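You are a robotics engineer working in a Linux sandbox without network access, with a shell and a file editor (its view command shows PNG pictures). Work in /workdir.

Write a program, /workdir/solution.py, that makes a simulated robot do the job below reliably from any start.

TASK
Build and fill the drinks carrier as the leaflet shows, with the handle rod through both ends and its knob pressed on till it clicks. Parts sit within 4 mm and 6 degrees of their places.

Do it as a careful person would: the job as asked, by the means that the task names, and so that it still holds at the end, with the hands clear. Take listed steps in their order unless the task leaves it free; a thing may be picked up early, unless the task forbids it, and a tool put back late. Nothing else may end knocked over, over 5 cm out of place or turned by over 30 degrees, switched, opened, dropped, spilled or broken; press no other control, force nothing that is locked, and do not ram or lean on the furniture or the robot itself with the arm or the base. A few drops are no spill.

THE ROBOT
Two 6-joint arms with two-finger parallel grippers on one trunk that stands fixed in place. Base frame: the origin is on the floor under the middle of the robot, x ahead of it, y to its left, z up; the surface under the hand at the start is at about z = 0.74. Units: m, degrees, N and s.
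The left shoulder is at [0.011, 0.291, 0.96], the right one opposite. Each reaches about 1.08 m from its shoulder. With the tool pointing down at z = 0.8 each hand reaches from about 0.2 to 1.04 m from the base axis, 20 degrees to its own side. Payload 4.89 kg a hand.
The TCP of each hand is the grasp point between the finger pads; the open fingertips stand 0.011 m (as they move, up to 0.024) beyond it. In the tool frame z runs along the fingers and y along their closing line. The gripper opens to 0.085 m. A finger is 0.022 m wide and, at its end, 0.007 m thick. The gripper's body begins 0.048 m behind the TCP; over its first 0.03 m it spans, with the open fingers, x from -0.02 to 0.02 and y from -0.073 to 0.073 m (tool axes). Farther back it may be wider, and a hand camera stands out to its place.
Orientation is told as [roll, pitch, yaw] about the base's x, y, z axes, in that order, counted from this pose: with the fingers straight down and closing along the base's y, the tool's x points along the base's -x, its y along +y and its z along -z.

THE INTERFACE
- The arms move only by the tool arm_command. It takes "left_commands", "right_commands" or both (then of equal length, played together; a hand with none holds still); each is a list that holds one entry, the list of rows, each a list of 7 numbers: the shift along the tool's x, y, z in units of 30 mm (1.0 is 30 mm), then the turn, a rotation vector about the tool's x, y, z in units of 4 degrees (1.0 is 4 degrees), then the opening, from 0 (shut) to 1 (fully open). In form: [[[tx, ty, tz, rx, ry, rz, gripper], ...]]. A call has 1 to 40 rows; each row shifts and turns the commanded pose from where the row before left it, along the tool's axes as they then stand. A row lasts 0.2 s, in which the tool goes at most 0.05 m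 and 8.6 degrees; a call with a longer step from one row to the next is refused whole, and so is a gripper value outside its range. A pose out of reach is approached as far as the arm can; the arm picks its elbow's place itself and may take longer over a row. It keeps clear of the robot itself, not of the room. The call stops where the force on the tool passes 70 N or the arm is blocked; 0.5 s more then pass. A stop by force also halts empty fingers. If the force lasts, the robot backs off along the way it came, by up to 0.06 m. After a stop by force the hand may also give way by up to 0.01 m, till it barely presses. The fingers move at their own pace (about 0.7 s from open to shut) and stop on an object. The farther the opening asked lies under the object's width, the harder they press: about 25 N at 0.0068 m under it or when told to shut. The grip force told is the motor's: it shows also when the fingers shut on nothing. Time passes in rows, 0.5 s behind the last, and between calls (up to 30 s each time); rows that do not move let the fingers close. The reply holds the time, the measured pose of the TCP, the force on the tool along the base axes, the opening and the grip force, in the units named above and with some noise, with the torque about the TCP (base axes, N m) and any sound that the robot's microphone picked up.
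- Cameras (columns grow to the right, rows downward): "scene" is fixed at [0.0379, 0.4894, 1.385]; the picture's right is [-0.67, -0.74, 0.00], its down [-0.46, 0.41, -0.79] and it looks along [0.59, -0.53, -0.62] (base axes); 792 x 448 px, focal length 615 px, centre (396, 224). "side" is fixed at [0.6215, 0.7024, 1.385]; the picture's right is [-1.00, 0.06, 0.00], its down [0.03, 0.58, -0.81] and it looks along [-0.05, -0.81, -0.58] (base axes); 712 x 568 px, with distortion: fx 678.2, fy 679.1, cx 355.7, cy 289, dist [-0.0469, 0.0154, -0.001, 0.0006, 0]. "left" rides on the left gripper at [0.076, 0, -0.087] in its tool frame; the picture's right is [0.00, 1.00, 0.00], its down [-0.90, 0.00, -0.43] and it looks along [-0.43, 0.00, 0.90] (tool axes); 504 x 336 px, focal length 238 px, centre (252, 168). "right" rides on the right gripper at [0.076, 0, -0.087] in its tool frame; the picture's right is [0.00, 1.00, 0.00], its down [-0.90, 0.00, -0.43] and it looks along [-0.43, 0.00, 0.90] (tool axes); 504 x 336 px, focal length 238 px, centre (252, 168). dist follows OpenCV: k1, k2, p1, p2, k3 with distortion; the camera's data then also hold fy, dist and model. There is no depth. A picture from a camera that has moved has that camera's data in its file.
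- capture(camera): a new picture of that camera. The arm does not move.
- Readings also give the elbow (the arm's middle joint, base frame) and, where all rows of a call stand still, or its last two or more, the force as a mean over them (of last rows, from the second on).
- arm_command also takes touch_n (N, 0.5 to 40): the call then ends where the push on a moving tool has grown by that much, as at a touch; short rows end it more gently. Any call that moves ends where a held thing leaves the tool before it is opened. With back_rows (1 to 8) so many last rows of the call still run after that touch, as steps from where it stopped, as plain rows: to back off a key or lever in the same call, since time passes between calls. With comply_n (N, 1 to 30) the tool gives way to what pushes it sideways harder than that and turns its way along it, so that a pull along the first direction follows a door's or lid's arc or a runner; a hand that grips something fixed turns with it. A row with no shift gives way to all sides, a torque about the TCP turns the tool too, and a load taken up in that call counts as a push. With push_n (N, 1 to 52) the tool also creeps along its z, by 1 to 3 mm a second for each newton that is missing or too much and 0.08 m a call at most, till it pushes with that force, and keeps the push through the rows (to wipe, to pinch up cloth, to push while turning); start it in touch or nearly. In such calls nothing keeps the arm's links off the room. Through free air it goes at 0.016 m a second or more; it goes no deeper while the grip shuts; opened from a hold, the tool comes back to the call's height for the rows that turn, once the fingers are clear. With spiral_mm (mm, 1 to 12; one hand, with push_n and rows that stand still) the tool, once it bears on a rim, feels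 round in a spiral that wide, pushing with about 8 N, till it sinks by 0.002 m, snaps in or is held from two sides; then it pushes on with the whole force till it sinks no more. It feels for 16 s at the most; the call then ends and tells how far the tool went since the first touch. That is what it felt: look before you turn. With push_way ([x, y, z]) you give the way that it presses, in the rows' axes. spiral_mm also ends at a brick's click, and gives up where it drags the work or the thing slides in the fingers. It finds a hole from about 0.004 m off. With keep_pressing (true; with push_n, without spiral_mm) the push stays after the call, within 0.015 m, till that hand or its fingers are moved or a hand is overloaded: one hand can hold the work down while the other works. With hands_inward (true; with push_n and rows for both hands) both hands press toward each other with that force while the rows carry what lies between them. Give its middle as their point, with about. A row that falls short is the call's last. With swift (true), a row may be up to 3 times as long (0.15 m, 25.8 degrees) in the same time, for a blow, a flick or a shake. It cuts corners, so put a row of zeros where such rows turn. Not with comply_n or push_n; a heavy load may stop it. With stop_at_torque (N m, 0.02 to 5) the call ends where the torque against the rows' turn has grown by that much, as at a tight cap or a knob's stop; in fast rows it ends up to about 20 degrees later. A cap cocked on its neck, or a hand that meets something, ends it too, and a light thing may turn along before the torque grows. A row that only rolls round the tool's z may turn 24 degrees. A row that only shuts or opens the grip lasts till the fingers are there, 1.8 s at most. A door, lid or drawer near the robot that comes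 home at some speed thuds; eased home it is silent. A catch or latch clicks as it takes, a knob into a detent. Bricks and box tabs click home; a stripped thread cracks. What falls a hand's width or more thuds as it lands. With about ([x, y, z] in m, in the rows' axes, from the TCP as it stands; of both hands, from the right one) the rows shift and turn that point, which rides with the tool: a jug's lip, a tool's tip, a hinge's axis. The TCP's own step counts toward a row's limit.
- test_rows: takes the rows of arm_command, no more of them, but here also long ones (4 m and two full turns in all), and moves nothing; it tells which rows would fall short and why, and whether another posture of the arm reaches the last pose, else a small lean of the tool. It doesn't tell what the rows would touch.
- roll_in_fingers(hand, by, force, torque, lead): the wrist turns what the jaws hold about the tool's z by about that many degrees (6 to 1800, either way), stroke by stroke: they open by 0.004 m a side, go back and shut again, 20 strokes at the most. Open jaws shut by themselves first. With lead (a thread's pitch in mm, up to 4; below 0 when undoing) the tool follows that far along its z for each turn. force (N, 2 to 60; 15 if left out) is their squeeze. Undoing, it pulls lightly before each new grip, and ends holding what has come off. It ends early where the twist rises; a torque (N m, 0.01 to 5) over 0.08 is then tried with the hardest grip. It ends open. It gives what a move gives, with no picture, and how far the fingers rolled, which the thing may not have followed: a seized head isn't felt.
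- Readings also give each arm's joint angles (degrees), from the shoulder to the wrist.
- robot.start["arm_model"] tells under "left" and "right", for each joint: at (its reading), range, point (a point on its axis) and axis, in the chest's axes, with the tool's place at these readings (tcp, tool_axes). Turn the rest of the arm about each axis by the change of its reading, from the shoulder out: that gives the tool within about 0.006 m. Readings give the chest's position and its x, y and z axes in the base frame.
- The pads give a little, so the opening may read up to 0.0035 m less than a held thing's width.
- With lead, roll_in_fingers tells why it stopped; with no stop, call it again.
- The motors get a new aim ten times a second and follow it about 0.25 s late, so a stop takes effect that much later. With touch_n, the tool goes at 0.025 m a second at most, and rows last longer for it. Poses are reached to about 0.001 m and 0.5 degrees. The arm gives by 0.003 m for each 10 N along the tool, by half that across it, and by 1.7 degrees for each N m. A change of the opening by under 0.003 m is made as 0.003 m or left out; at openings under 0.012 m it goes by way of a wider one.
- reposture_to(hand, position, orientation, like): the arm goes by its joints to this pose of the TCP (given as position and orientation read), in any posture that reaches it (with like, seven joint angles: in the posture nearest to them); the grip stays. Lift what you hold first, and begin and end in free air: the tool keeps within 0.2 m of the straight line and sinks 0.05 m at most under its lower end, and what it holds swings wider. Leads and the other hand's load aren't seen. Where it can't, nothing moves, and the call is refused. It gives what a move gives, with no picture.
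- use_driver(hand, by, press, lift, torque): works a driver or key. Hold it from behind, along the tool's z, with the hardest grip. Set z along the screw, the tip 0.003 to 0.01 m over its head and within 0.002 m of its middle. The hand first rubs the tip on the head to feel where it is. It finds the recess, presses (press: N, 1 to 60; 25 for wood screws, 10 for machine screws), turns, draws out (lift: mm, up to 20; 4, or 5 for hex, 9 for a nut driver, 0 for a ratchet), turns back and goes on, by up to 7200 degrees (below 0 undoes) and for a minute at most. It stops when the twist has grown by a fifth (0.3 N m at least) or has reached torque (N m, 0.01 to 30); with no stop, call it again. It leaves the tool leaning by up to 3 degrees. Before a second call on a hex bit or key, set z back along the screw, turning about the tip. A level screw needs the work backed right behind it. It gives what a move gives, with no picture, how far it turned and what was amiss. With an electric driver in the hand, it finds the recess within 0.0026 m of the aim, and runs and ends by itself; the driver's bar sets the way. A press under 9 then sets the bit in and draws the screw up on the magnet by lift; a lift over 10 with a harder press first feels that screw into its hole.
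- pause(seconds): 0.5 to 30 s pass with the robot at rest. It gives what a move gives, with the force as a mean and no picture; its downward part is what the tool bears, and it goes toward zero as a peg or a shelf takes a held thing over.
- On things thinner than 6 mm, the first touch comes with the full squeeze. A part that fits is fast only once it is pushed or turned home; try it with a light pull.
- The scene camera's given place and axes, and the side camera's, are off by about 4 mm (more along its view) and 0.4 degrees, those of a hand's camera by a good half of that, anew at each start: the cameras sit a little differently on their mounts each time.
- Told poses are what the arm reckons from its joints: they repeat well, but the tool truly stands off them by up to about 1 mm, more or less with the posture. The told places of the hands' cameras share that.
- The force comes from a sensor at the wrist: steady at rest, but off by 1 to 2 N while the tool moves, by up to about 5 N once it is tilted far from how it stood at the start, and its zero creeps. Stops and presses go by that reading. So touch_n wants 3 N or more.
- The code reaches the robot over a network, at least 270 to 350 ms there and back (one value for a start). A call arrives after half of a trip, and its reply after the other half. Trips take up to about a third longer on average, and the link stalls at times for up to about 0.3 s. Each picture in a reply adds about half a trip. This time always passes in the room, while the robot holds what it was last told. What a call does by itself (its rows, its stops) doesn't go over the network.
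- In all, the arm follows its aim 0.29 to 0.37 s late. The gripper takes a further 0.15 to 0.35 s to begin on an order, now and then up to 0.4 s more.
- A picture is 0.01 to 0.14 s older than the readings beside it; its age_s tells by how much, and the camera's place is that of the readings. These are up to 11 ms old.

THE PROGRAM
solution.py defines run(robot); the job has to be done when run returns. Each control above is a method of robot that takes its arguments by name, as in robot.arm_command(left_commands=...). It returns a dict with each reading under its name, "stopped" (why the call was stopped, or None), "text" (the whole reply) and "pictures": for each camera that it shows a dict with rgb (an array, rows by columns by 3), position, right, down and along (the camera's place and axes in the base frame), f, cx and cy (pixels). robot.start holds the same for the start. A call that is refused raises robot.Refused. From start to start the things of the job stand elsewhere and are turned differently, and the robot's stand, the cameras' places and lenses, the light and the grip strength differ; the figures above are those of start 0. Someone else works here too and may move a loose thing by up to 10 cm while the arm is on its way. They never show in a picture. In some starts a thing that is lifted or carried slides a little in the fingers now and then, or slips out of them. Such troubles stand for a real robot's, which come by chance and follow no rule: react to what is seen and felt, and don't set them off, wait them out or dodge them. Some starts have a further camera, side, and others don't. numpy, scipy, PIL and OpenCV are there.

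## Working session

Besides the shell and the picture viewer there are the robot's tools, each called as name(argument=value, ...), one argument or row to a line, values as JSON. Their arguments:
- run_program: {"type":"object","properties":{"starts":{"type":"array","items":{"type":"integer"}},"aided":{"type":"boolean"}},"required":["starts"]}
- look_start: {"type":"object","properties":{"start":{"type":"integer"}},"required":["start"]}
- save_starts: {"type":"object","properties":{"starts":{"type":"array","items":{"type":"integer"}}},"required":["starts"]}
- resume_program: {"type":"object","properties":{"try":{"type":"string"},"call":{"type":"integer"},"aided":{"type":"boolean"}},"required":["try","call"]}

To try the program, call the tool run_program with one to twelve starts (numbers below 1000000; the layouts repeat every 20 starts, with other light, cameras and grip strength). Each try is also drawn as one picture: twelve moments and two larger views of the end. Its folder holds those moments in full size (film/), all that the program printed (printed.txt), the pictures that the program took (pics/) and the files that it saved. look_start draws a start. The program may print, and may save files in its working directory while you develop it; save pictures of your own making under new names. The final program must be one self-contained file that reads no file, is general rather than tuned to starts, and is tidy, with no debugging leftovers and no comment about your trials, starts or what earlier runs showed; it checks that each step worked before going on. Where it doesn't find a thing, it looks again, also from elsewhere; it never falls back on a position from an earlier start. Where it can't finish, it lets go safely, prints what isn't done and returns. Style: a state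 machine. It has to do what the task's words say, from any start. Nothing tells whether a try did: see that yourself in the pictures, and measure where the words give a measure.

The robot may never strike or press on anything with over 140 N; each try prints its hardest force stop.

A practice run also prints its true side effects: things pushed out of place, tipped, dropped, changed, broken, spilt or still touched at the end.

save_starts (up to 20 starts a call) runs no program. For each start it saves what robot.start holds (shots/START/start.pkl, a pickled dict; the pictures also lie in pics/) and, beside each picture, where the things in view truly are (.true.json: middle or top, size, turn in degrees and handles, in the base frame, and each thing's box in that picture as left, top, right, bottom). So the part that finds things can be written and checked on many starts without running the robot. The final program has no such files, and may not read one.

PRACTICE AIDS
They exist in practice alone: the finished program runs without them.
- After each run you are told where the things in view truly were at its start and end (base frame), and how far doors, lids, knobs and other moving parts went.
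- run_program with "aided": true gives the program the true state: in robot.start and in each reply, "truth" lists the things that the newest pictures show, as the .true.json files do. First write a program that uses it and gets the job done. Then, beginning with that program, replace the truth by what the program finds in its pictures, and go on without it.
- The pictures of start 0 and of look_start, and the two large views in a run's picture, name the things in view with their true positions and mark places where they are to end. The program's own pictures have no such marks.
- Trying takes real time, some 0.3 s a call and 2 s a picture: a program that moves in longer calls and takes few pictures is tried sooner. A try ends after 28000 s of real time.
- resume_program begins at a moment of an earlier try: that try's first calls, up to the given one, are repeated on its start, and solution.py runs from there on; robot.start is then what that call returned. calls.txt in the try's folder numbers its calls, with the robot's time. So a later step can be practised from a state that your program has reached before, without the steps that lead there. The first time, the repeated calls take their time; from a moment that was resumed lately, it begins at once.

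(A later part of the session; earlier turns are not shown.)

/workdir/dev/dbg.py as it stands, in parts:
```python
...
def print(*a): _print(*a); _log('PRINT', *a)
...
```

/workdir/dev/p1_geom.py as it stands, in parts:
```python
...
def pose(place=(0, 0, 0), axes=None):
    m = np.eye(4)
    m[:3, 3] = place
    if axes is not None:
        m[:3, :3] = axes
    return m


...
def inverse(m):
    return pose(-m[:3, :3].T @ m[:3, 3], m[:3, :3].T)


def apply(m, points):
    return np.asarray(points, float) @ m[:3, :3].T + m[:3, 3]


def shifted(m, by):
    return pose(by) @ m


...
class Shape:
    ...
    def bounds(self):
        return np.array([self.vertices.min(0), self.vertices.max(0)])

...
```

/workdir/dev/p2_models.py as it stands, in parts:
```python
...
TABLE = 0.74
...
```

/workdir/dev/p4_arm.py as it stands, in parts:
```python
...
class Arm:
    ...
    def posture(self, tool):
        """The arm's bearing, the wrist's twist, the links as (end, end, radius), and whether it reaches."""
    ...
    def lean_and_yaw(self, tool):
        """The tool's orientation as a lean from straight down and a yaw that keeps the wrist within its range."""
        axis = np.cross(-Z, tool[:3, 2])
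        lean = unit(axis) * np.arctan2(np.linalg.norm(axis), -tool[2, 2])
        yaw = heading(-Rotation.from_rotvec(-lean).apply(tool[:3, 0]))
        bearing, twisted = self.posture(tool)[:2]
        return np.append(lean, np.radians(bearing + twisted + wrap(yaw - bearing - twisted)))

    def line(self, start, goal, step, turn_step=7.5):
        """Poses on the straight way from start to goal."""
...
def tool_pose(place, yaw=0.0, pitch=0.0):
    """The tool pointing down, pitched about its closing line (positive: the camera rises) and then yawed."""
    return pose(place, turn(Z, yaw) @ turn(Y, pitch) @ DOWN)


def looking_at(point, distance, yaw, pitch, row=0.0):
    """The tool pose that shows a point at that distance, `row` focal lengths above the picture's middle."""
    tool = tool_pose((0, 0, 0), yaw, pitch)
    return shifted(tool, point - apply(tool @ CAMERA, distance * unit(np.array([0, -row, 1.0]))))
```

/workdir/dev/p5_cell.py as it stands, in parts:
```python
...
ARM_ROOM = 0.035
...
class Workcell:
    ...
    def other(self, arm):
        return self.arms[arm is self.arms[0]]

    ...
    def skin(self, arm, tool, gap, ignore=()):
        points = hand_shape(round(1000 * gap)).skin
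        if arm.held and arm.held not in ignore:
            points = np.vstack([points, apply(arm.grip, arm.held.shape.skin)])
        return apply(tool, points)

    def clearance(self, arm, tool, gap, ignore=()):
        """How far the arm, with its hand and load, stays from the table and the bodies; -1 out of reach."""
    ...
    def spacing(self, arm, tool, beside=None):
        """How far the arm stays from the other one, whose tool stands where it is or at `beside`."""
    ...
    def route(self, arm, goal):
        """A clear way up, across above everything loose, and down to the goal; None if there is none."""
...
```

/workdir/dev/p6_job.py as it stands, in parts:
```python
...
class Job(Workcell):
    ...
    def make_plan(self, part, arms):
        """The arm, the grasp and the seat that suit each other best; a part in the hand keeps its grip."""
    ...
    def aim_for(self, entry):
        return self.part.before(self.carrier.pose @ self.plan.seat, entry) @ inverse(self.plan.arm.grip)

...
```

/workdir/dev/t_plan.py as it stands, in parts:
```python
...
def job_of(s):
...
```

View /workdir/runs/008_start8/film.png

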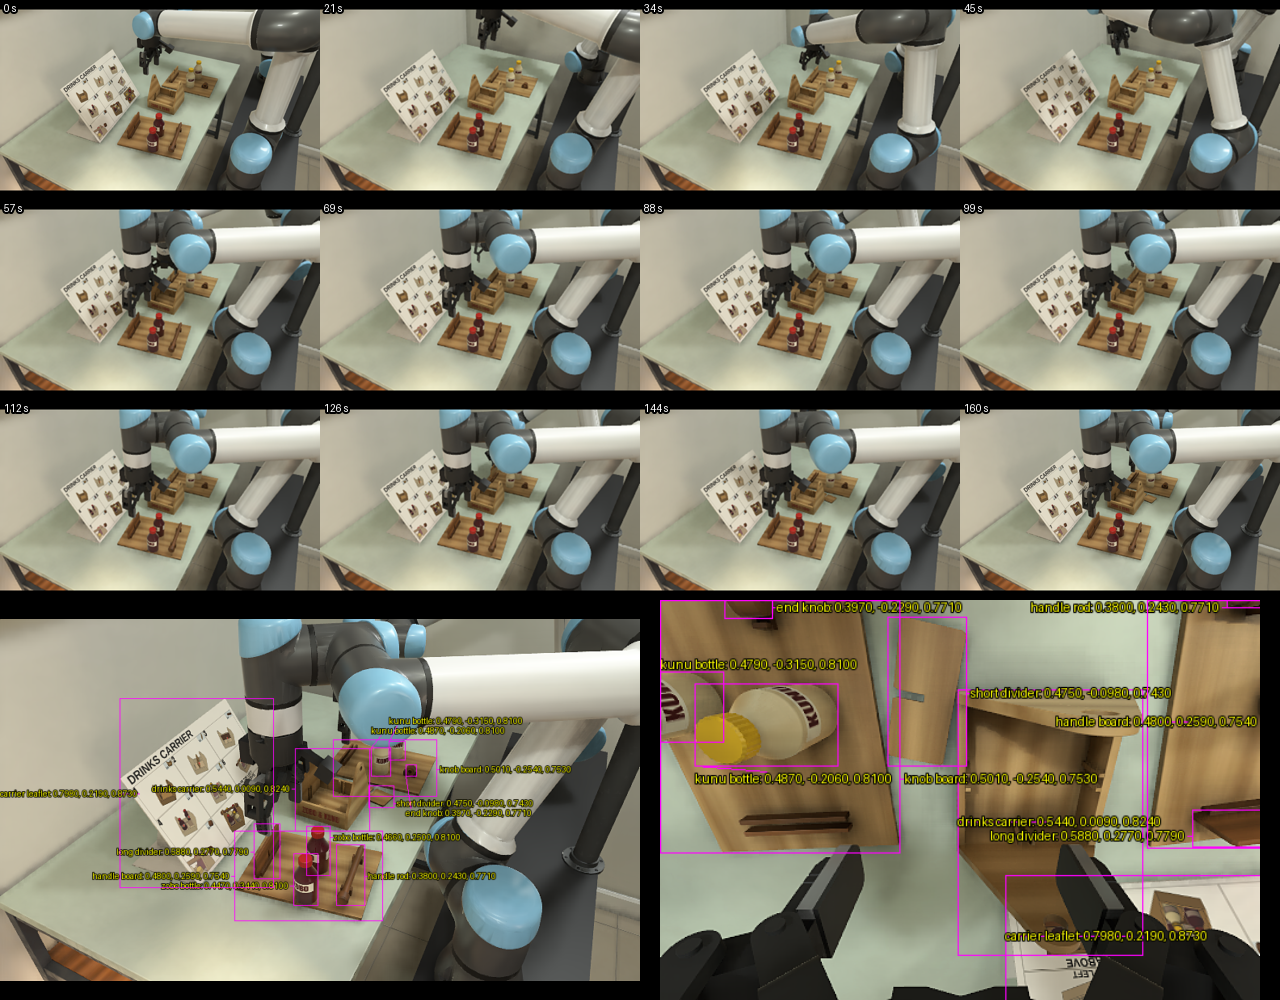

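```bash
cd /workdir/runs/009_start3; ls pics | head -60; cd /workdir/dev; cat mont.py; python - <<'E'
import cv2,glob,numpy as np
fs=sorted(glob.glob('/workdir/runs/009_start3/pics/*.png'))
sel=[f for f in fs if 'left' in f or 'right' in f]
print(len(sel))
ims=[(255*(cv2.imread(f)/255.)**.7).astype(np.uint8) for f in sel[6:10]]
ims=[cv2.resize(i[30:260,130:380],None,fx=2.6,fy=2.6,interpolation=cv2.INTER_CUBIC) for i in ims]
cv2.imwrite('/workdir/tmp/a.jpg',np.vstack([np.hstack(ims[:2]),np.hstack(ims[2:])]))
E
```

```text
000_left.json
000_left.png
000_right.json
000_right.png
000_scene.json
000_scene.png
000_side.json
000_side.png
003_left.json
003_left.png
004_right.json
004_right.png
007_left.json
007_left.png
008_right.json
008_right.png
014_left.json
014_left.png
018_left.json
018_left.png
022_left.json
022_left.png
026_left.json
026_left.png
032_right.json
032_right.png
036_right.json
036_right.png
040_right.json
040_right.png
044_right.json
044_right.png
047_right.json
047_right.png
049_right.json
049_right.png
060_right.json
060_right.png
064_left.json
064_left.png
079_right.json
079_right.png
082_left.json
082_left.png
084_left.json
084_left.png
096_left.json
096_left.png
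099_right.json
099_right.png
117_left.json
117_left.png
120_left.json
120_left.png
122_left.json
122_left.png
131_left.json
131_left.png
134_right.json
134_right.png
import cv2, numpy as np, pickle, sys
def mont(ims, cols, out, scale=1.0, labels=None):
    ims=[cv2.resize(i,None,fx=scale,fy=scale,interpolation=cv2.INTER_CUBIC if scale>1 else cv2.INTER_AREA) for i in ims]
    H=max(i.shape[0] for i in ims); W=max(i.shape[1] for i in ims)
    rows=(len(ims)+cols-1)//cols
    o=np.zeros((rows*H,cols*W,3),np.uint8)
    for k,i in enumerate(ims):
        i=np.ascontiguousarray(i)
        if labels: cv2.putText(i,str(labels[k]),(4,16),0,0.5,(255,0,255),1,cv2.LINE_AA)
        o[k//cols*H:k//cols*H+i.shape[0],k%cols*W:k%cols*W+i.shape[1]]=i
    cv2.imwrite(out,o[...,::-1],[1,92] if out.endswith('jpg') else [])
def load(run):
    S=pickle.load(open(f'/workdir/runs/{run}/shots.pkl','rb'))
    return S
def pic(s): return s['reply']['pictures'][s['cam']]
28
```

View /workdir/tmp/a.jpg

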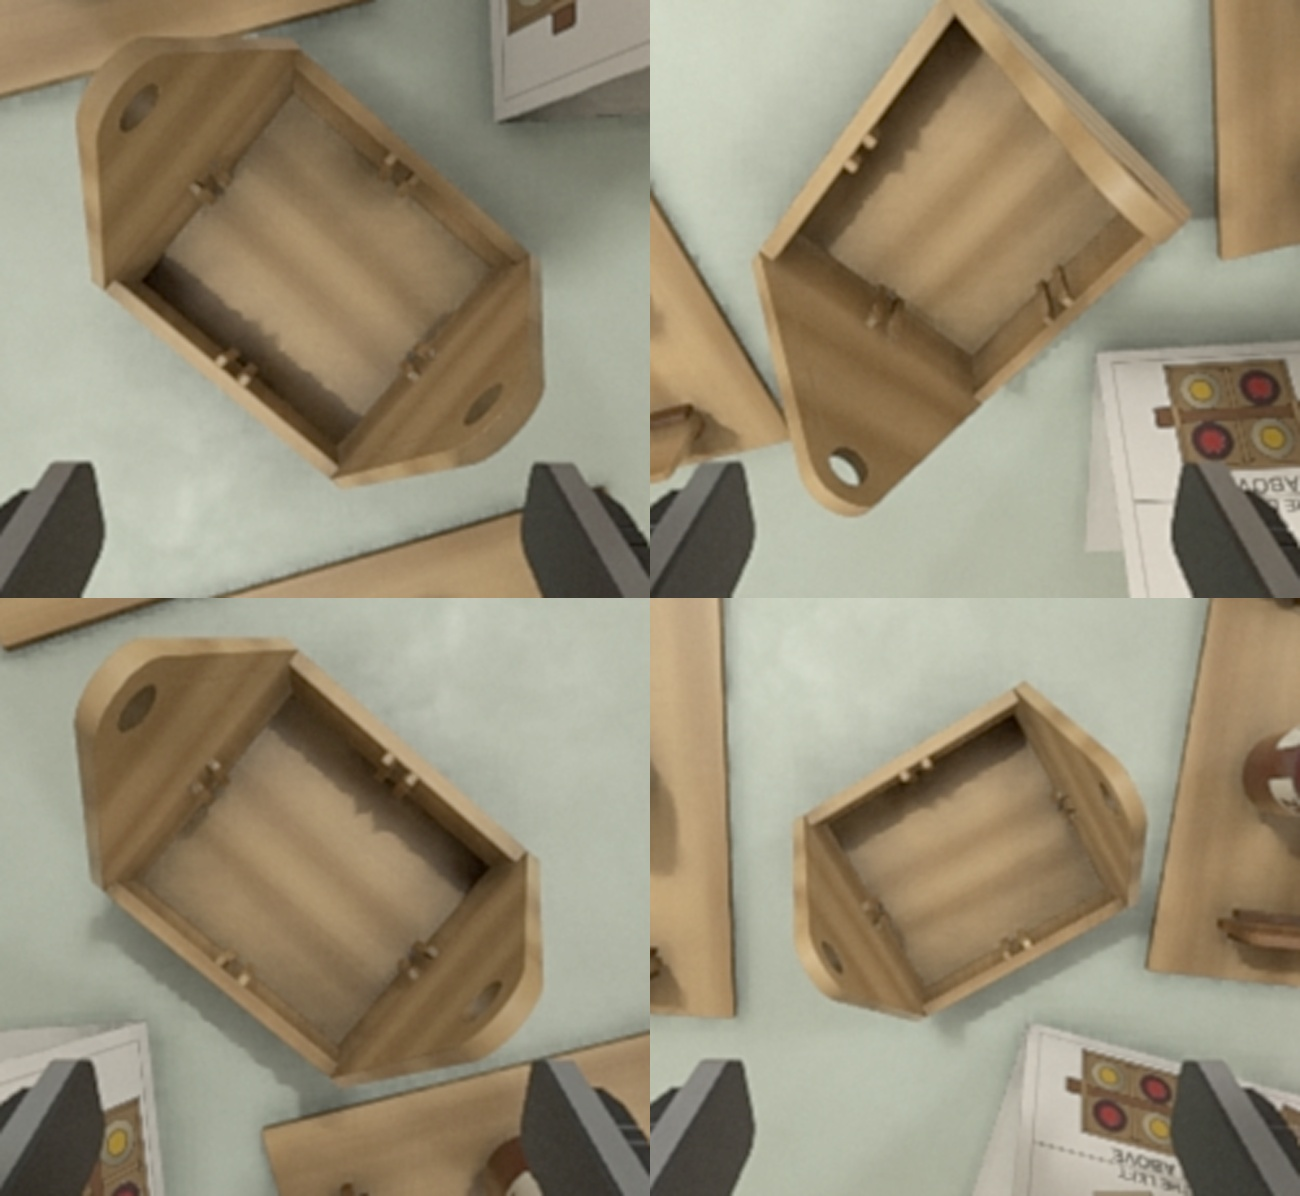

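```bash
cd /workdir/dev; python - <<'E'
import cv2,glob,numpy as np
d='/workdir/runs/009_start3/pics/'
ims=[(255*(cv2.imread(d+f)/255.)**.7).astype(np.uint8) for f in ('134_right.png','131_left.png','064_left.png','060_right.png','099_right.png','096_left.png')]
ims=[cv2.resize(i[20:300,130:380],None,fx=2.0,fy=2.0,interpolation=cv2.INTER_CUBIC) for i in ims]
cv2.imwrite('/workdir/tmp/a.jpg',np.vstack([np.hstack(ims[0::2]),np.hstack(ims[1::2])]))
E
```

```text
(no output)
```

View /workdir/tmp/a.jpg

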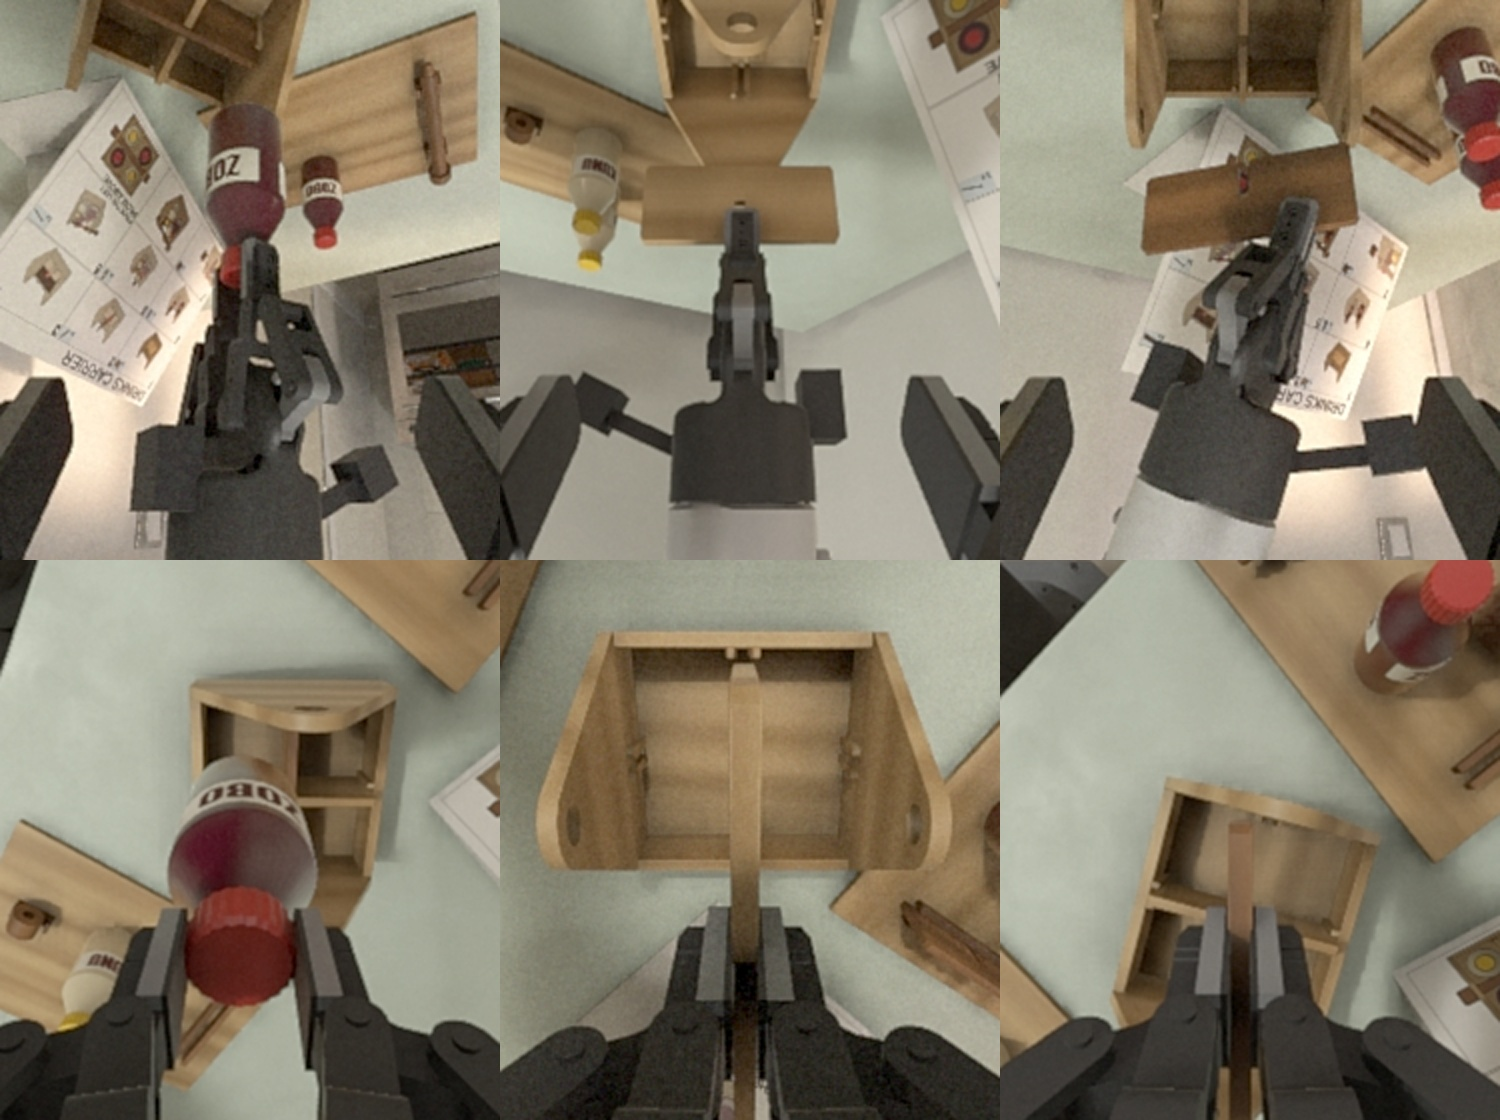

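```bash
cd /workdir/dev; cat > t_route.py <<'E'
from t_plan import *
j=job_of(6); p=j.short; pl=j.make_plan(p,j.arms); arm=pl.arm; o=j.other(arm)
def put(a,t): a.reading=t; a.aim=t
put(o,tool_pose((0.4,0.5*o.side,1.12))); put(arm,shifted(p.pose@pl.grasp,.04*Z)); arm.gap=.006; arm.opening=0; arm.held=p; arm.grip=inverse(pl.grasp)
j.part,j.plan=p,pl; goal=j.aim_for(p.entry[0])
print(arm.posture(arm.aim)[:2],arm.posture(goal)[:2],arm.aim[:3,3],goal[:3,3])
for t in arm.line(shifted(arm.aim,Z*(goal[2,3]-arm.aim[2,3])),goal,.03): print(t[:3,3],round(arm.posture(t)[1]),arm.posture(t)[3],round(j.clearance(arm,t,.006),3),round(j.spacing(arm,t),3))
E
python t_route.py; grep -n "long divider" -A3 ../runs/009_start1/log.txt | cut -c1-200 | tail -40
```

```text
(np.float64(4.432246098157046), np.float64(-84.43224609815705)) (np.float64(29.923577514099875), np.float64(-6.92357751409989)) [ 0.595 -0.244  0.854] [0.547 0.015 0.991]
[ 0.592 -0.226  0.991] -79 True 0.056 0.06
[ 0.588 -0.207  0.991] -74 True 0.056 0.06
[ 0.585 -0.189  0.991] -68 True 0.057 0.06
[ 0.581 -0.17   0.991] -63 True 0.051 0.06
[ 0.578 -0.151  0.991] -57 True 0.049 0.06
[ 0.574 -0.133  0.991] -52 True 0.044 0.06
[ 0.571 -0.114  0.991] -46 True 0.039 0.06
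[ 0.568 -0.096  0.991] -41 True 0.031 0.06
[ 0.564 -0.077  0.991] -35 True 0.022 0.06
[ 0.561 -0.059  0.991] -30 True 0.018 0.06
[ 0.557 -0.04   0.991] -24 True 0.018 0.06
[ 0.554 -0.022  0.991] -18 True 0.024 0.06
[ 0.55  -0.003  0.991] -13 True 0.043 0.06
[0.547 0.015 0.991] -7 True 0.06 0.06
26:[59 142s] FETCH long divider cpu 14
27-[59 142s]   plan left grasp [30. -0. 35.] [ 20.   -0.2   0.  -90.3] room 24.3 seat [ 0.   0.  36.5]
28:[61 149s]   fit#6 long divider 0.81/160 moved [-5.5  1.1  0. ] [ 0.  -0.   0.1] err [ 0.1 -5.8  0. ] tilt 0
29-[61 149s]   plan left grasp [30. -0. 35.] [ 20.   -0.1   0.  -90.2] room 18.8 seat [ 0.   0.  36.5]
30:[63 155s]   fit#7 long divider 0.84/271 moved [ 5.2 -0.   0. ] [0. 0. 0.] err [ 0.1 -0.6  0.1] tilt 0
31-[67 164s]   move left {'touch_n': 4} F [-0.5, -0.6, 1.1] gap 0.0148 
32:[69 168s]       truth long divider [0.595, 0.31, 0.819] yaw -90.0 tilt 0
33:[69 168s] CARRY long divider cpu 18
34:[71 182s]       truth long divider [0.547, 0.023, 0.959] yaw 113.0 tilt 1
35-[73 184s]   fit#8 carrier 0.83/346 moved [-0.1 -0.4  0.2] [0.  0.  0.1] err [0.3 0.2 0.9] tilt 0
36:[73 184s]   fit#9 long divider 0.82/49 moved [ 0.4  0.7 -1.2] [ 0.4  2.6 -0.2] err [-0.1 -0.2 -0.4] tilt 1
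37:[74 186s]       truth long divider [0.545, 0.023, 0.957] yaw 113.0 tilt 3
38:[77 196s]       truth long divider [0.545, 0.023, 0.848] yaw 113.0 tilt 4
39-[77 196s]   move left {'touch_n': 4} F [0.3, 0.1, 0.1] gap 0.0059 
40-[78 198s]   move left {'touch_n': 4} F [-0.6, 0.2, -0.9] gap 0.0059 
41:[78 198s] INSERT long divider cpu 19
42:[82 207s]       truth long divider [0.546, 0.024, 0.822] yaw 98.0 tilt 3
43-[82 207s]   move left {'touch_n': 4} F [0.0, -0.3, 0.5] gap 0.0059 stopped in row 20 (left hand): the force on the tool changed by as much as was asked; the commanded pose now lies on the row's lin
44:[82 207s] PRINT the long divider stuck 45 mm short of its seat
45:[82 207s] RECOVER long divider cpu 19
```

```bash
cd /workdir/dev; cat ../runs/009_start1/calls.txt | sed -n 68,75p; sed -n 15,26p ../runs/009_start1/log.txt | cut -c1-200; cat > t_route.py <<'E'
from t_plan import *
j=job_of(1); j.short.seat=j.short.seats[0]; j.short.pose=j.carrier.pose@j.short.seat
p=j.long; pl=j.make_plan(p,j.arms); arm=pl.arm; o=j.other(arm)
def put(a,t): a.reading=t; a.aim=t
put(o,tool_pose((0.4,0.5*o.side,1.12))); arm.gap=.006; arm.opening=0; arm.held=p; arm.grip=inverse(pl.grasp)
j.part,j.plan=p,pl; goal=j.aim_for(p.entry[0]); put(arm,goal); p.pose=goal@arm.grip
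print(arm.name,goal[:3,3],np.degrees(arm.lean_and_yaw(goal)))
middle=apply(p.pose,p.shape.bounds.mean(0))
for d in (.24,.32):
  for yaw in range(-180,180,30):
    for pitch in (-40,-20,0,20):
        t=looking_at(middle,d,yaw,pitch,.2)
        if j.skin(o,t,o.gap)[:,2].min()>TABLE+.15 and j.clearance(o,t,o.gap)>.03 and j.spacing(o,t)>ARM_ROOM+.015: print(d,yaw,pitch,j.route(o,t) is not None, t[:3,3])
E
python t_route.py
```

```text
68 165.4 s arm_command
69 167.8 s arm_command
70 173.0 s arm_command
71 182.2 s arm_command
72 183.6 s arm_command
73 184.0 s capture
74 186.1 s arm_command
75 187.5 s arm_command
[48 110s]   fit#3 short divider 0.70/251 moved [-1.2 -0.6 -1.2] [-0.8 -0.3 -0.1] err [-1.  -0.9 -1.1] tilt 1
[50 114s]       truth short divider [0.547, 0.022, 0.958] yaw -172.0 tilt 1
[51 121s]       truth short divider [0.546, 0.021, 0.833] yaw -172.0 tilt 1
[51 121s]   move right {'touch_n': 4} F [0.7, 0.0, 0.1] gap 0.0059 
[51 121s] INSERT short divider cpu 13
[55 134s]       truth drinks carrier [0.546, 0.023, 0.824] yaw 98.0 tilt 0
[55 134s]       truth short divider [0.546, 0.023, 0.778] yaw -172.0 tilt 1
[55 134s]   move right {'touch_n': 4} F [0.3, -0.5, 0.6] gap 0.0059 stopped in row 38 (right hand): the force on the tool changed by as much as was asked; the commanded pose now lies on the row's line
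[55 134s] RELEASE short divider cpu 13
[59 142s]   fit#4 carrier 0.90/546 moved [1.8 0.1 0.1] [-0.   0.  -0.2] err [-0.1  0.2  0.7] tilt 0
[59 142s]   fit#5 short divider 0.87/176 moved [-1.5  0.7  1.2] [-0.3 -1.1  0.1] err [-1.7 -0.3 -0.2] tilt 0
[59 142s] FETCH long divider cpu 14
left [0.534 0.049 0.991] [ 18.41    7.815  -0.    -67.   ]
```

```bash
cd /workdir/dev; cat >> t_route.py <<'E'
for d in (.32,.4):
  for pitch in (-40,-20,0,20,40):
    print(d,pitch,[ (int(1000*j.clearance(o,t,o.gap)),int(1000*j.spacing(o,t))) for t in [looking_at(middle,d,yaw,pitch,.2) for yaw in range(-180,180,30)]])
print(looking_at(middle,.32,-90,20,.2)[:3], middle)
E
python t_route.py
```

```text
left [0.534 0.049 0.991] [ 18.41    7.815  -0.    -67.   ]
0.32 -40 [(-1000, 57), (-1000, -16), (-1000, -56), (-1000, -72), (60, -58), (60, 9), (60, 31), (60, 44), (60, 49), (60, 36), (60, 33), (-1000, 41)]
0.32 -20 [(-1000, -3), (-1000, -9), (-1000, -46), (-1000, -60), (60, -45), (60, -30), (60, -38), (60, -27), (60, -13), (60, -24), (60, -26), (60, -21)]
0.32 0 [(60, -47), (-1000, -51), (60, -46), (60, -51), (60, -48), (60, -47), (60, -47), (60, -52), (60, -48), (60, -51), (60, -46), (60, -47)]
0.32 20 [(60, -38), (-1000, -21), (60, -9), (60, -20), (60, -23), (60, -15), (-1000, -2), (-1000, -14), (-1000, -51), (-1000, -54), (60, -50), (60, -32)]
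0.32 40 [(60, 0), (-1000, 16), (60, 40), (60, 22), (60, 18), (-1000, 30), (-1000, 49), (-1000, -15), (-1000, -53), (-1000, -69), (60, -55), (60, 4)]
0.4 -40 [(-1000, 60), (-1000, -12), (-1000, -50), (-1000, -45), (-1000, -35), (60, -40), (60, 59), (60, 60), (60, 60), (60, 60), (60, 60), (-1000, 60)]
0.4 -20 [(-1000, 31), (-1000, -12), (-1000, -42), (-1000, -50), (60, -40), (60, -23), (60, -7), (60, 0), (60, 23), (60, 5), (60, 8), (-1000, 12)]
0.4 0 [(60, -34), (-1000, -27), (60, -39), (60, -40), (60, -38), (60, -31), (60, -37), (60, -40), (60, -39), (60, -35), (60, -28), (60, -26)]
0.4 20 [(60, -17), (-1000, -35), (60, -12), (60, -23), (60, -12), (-1000, -23), (-1000, -4), (-1000, -12), (-1000, -43), (-1000, -28), (60, -41), (60, -31)]
0.4 40 [(60, 40), (-1000, 44), (60, 60), (60, 49), (60, 46), (-1000, 53), (-1000, 60), (-1000, 1), (-1000, -26), (-1000, -30), (-1000, -49), (60, -21)]
[[-0.     1.    -0.     0.546]
 [ 0.94   0.     0.342 -0.053]
 [ 0.342  0.    -0.94   1.167]] [0.546 0.021 0.956]
```

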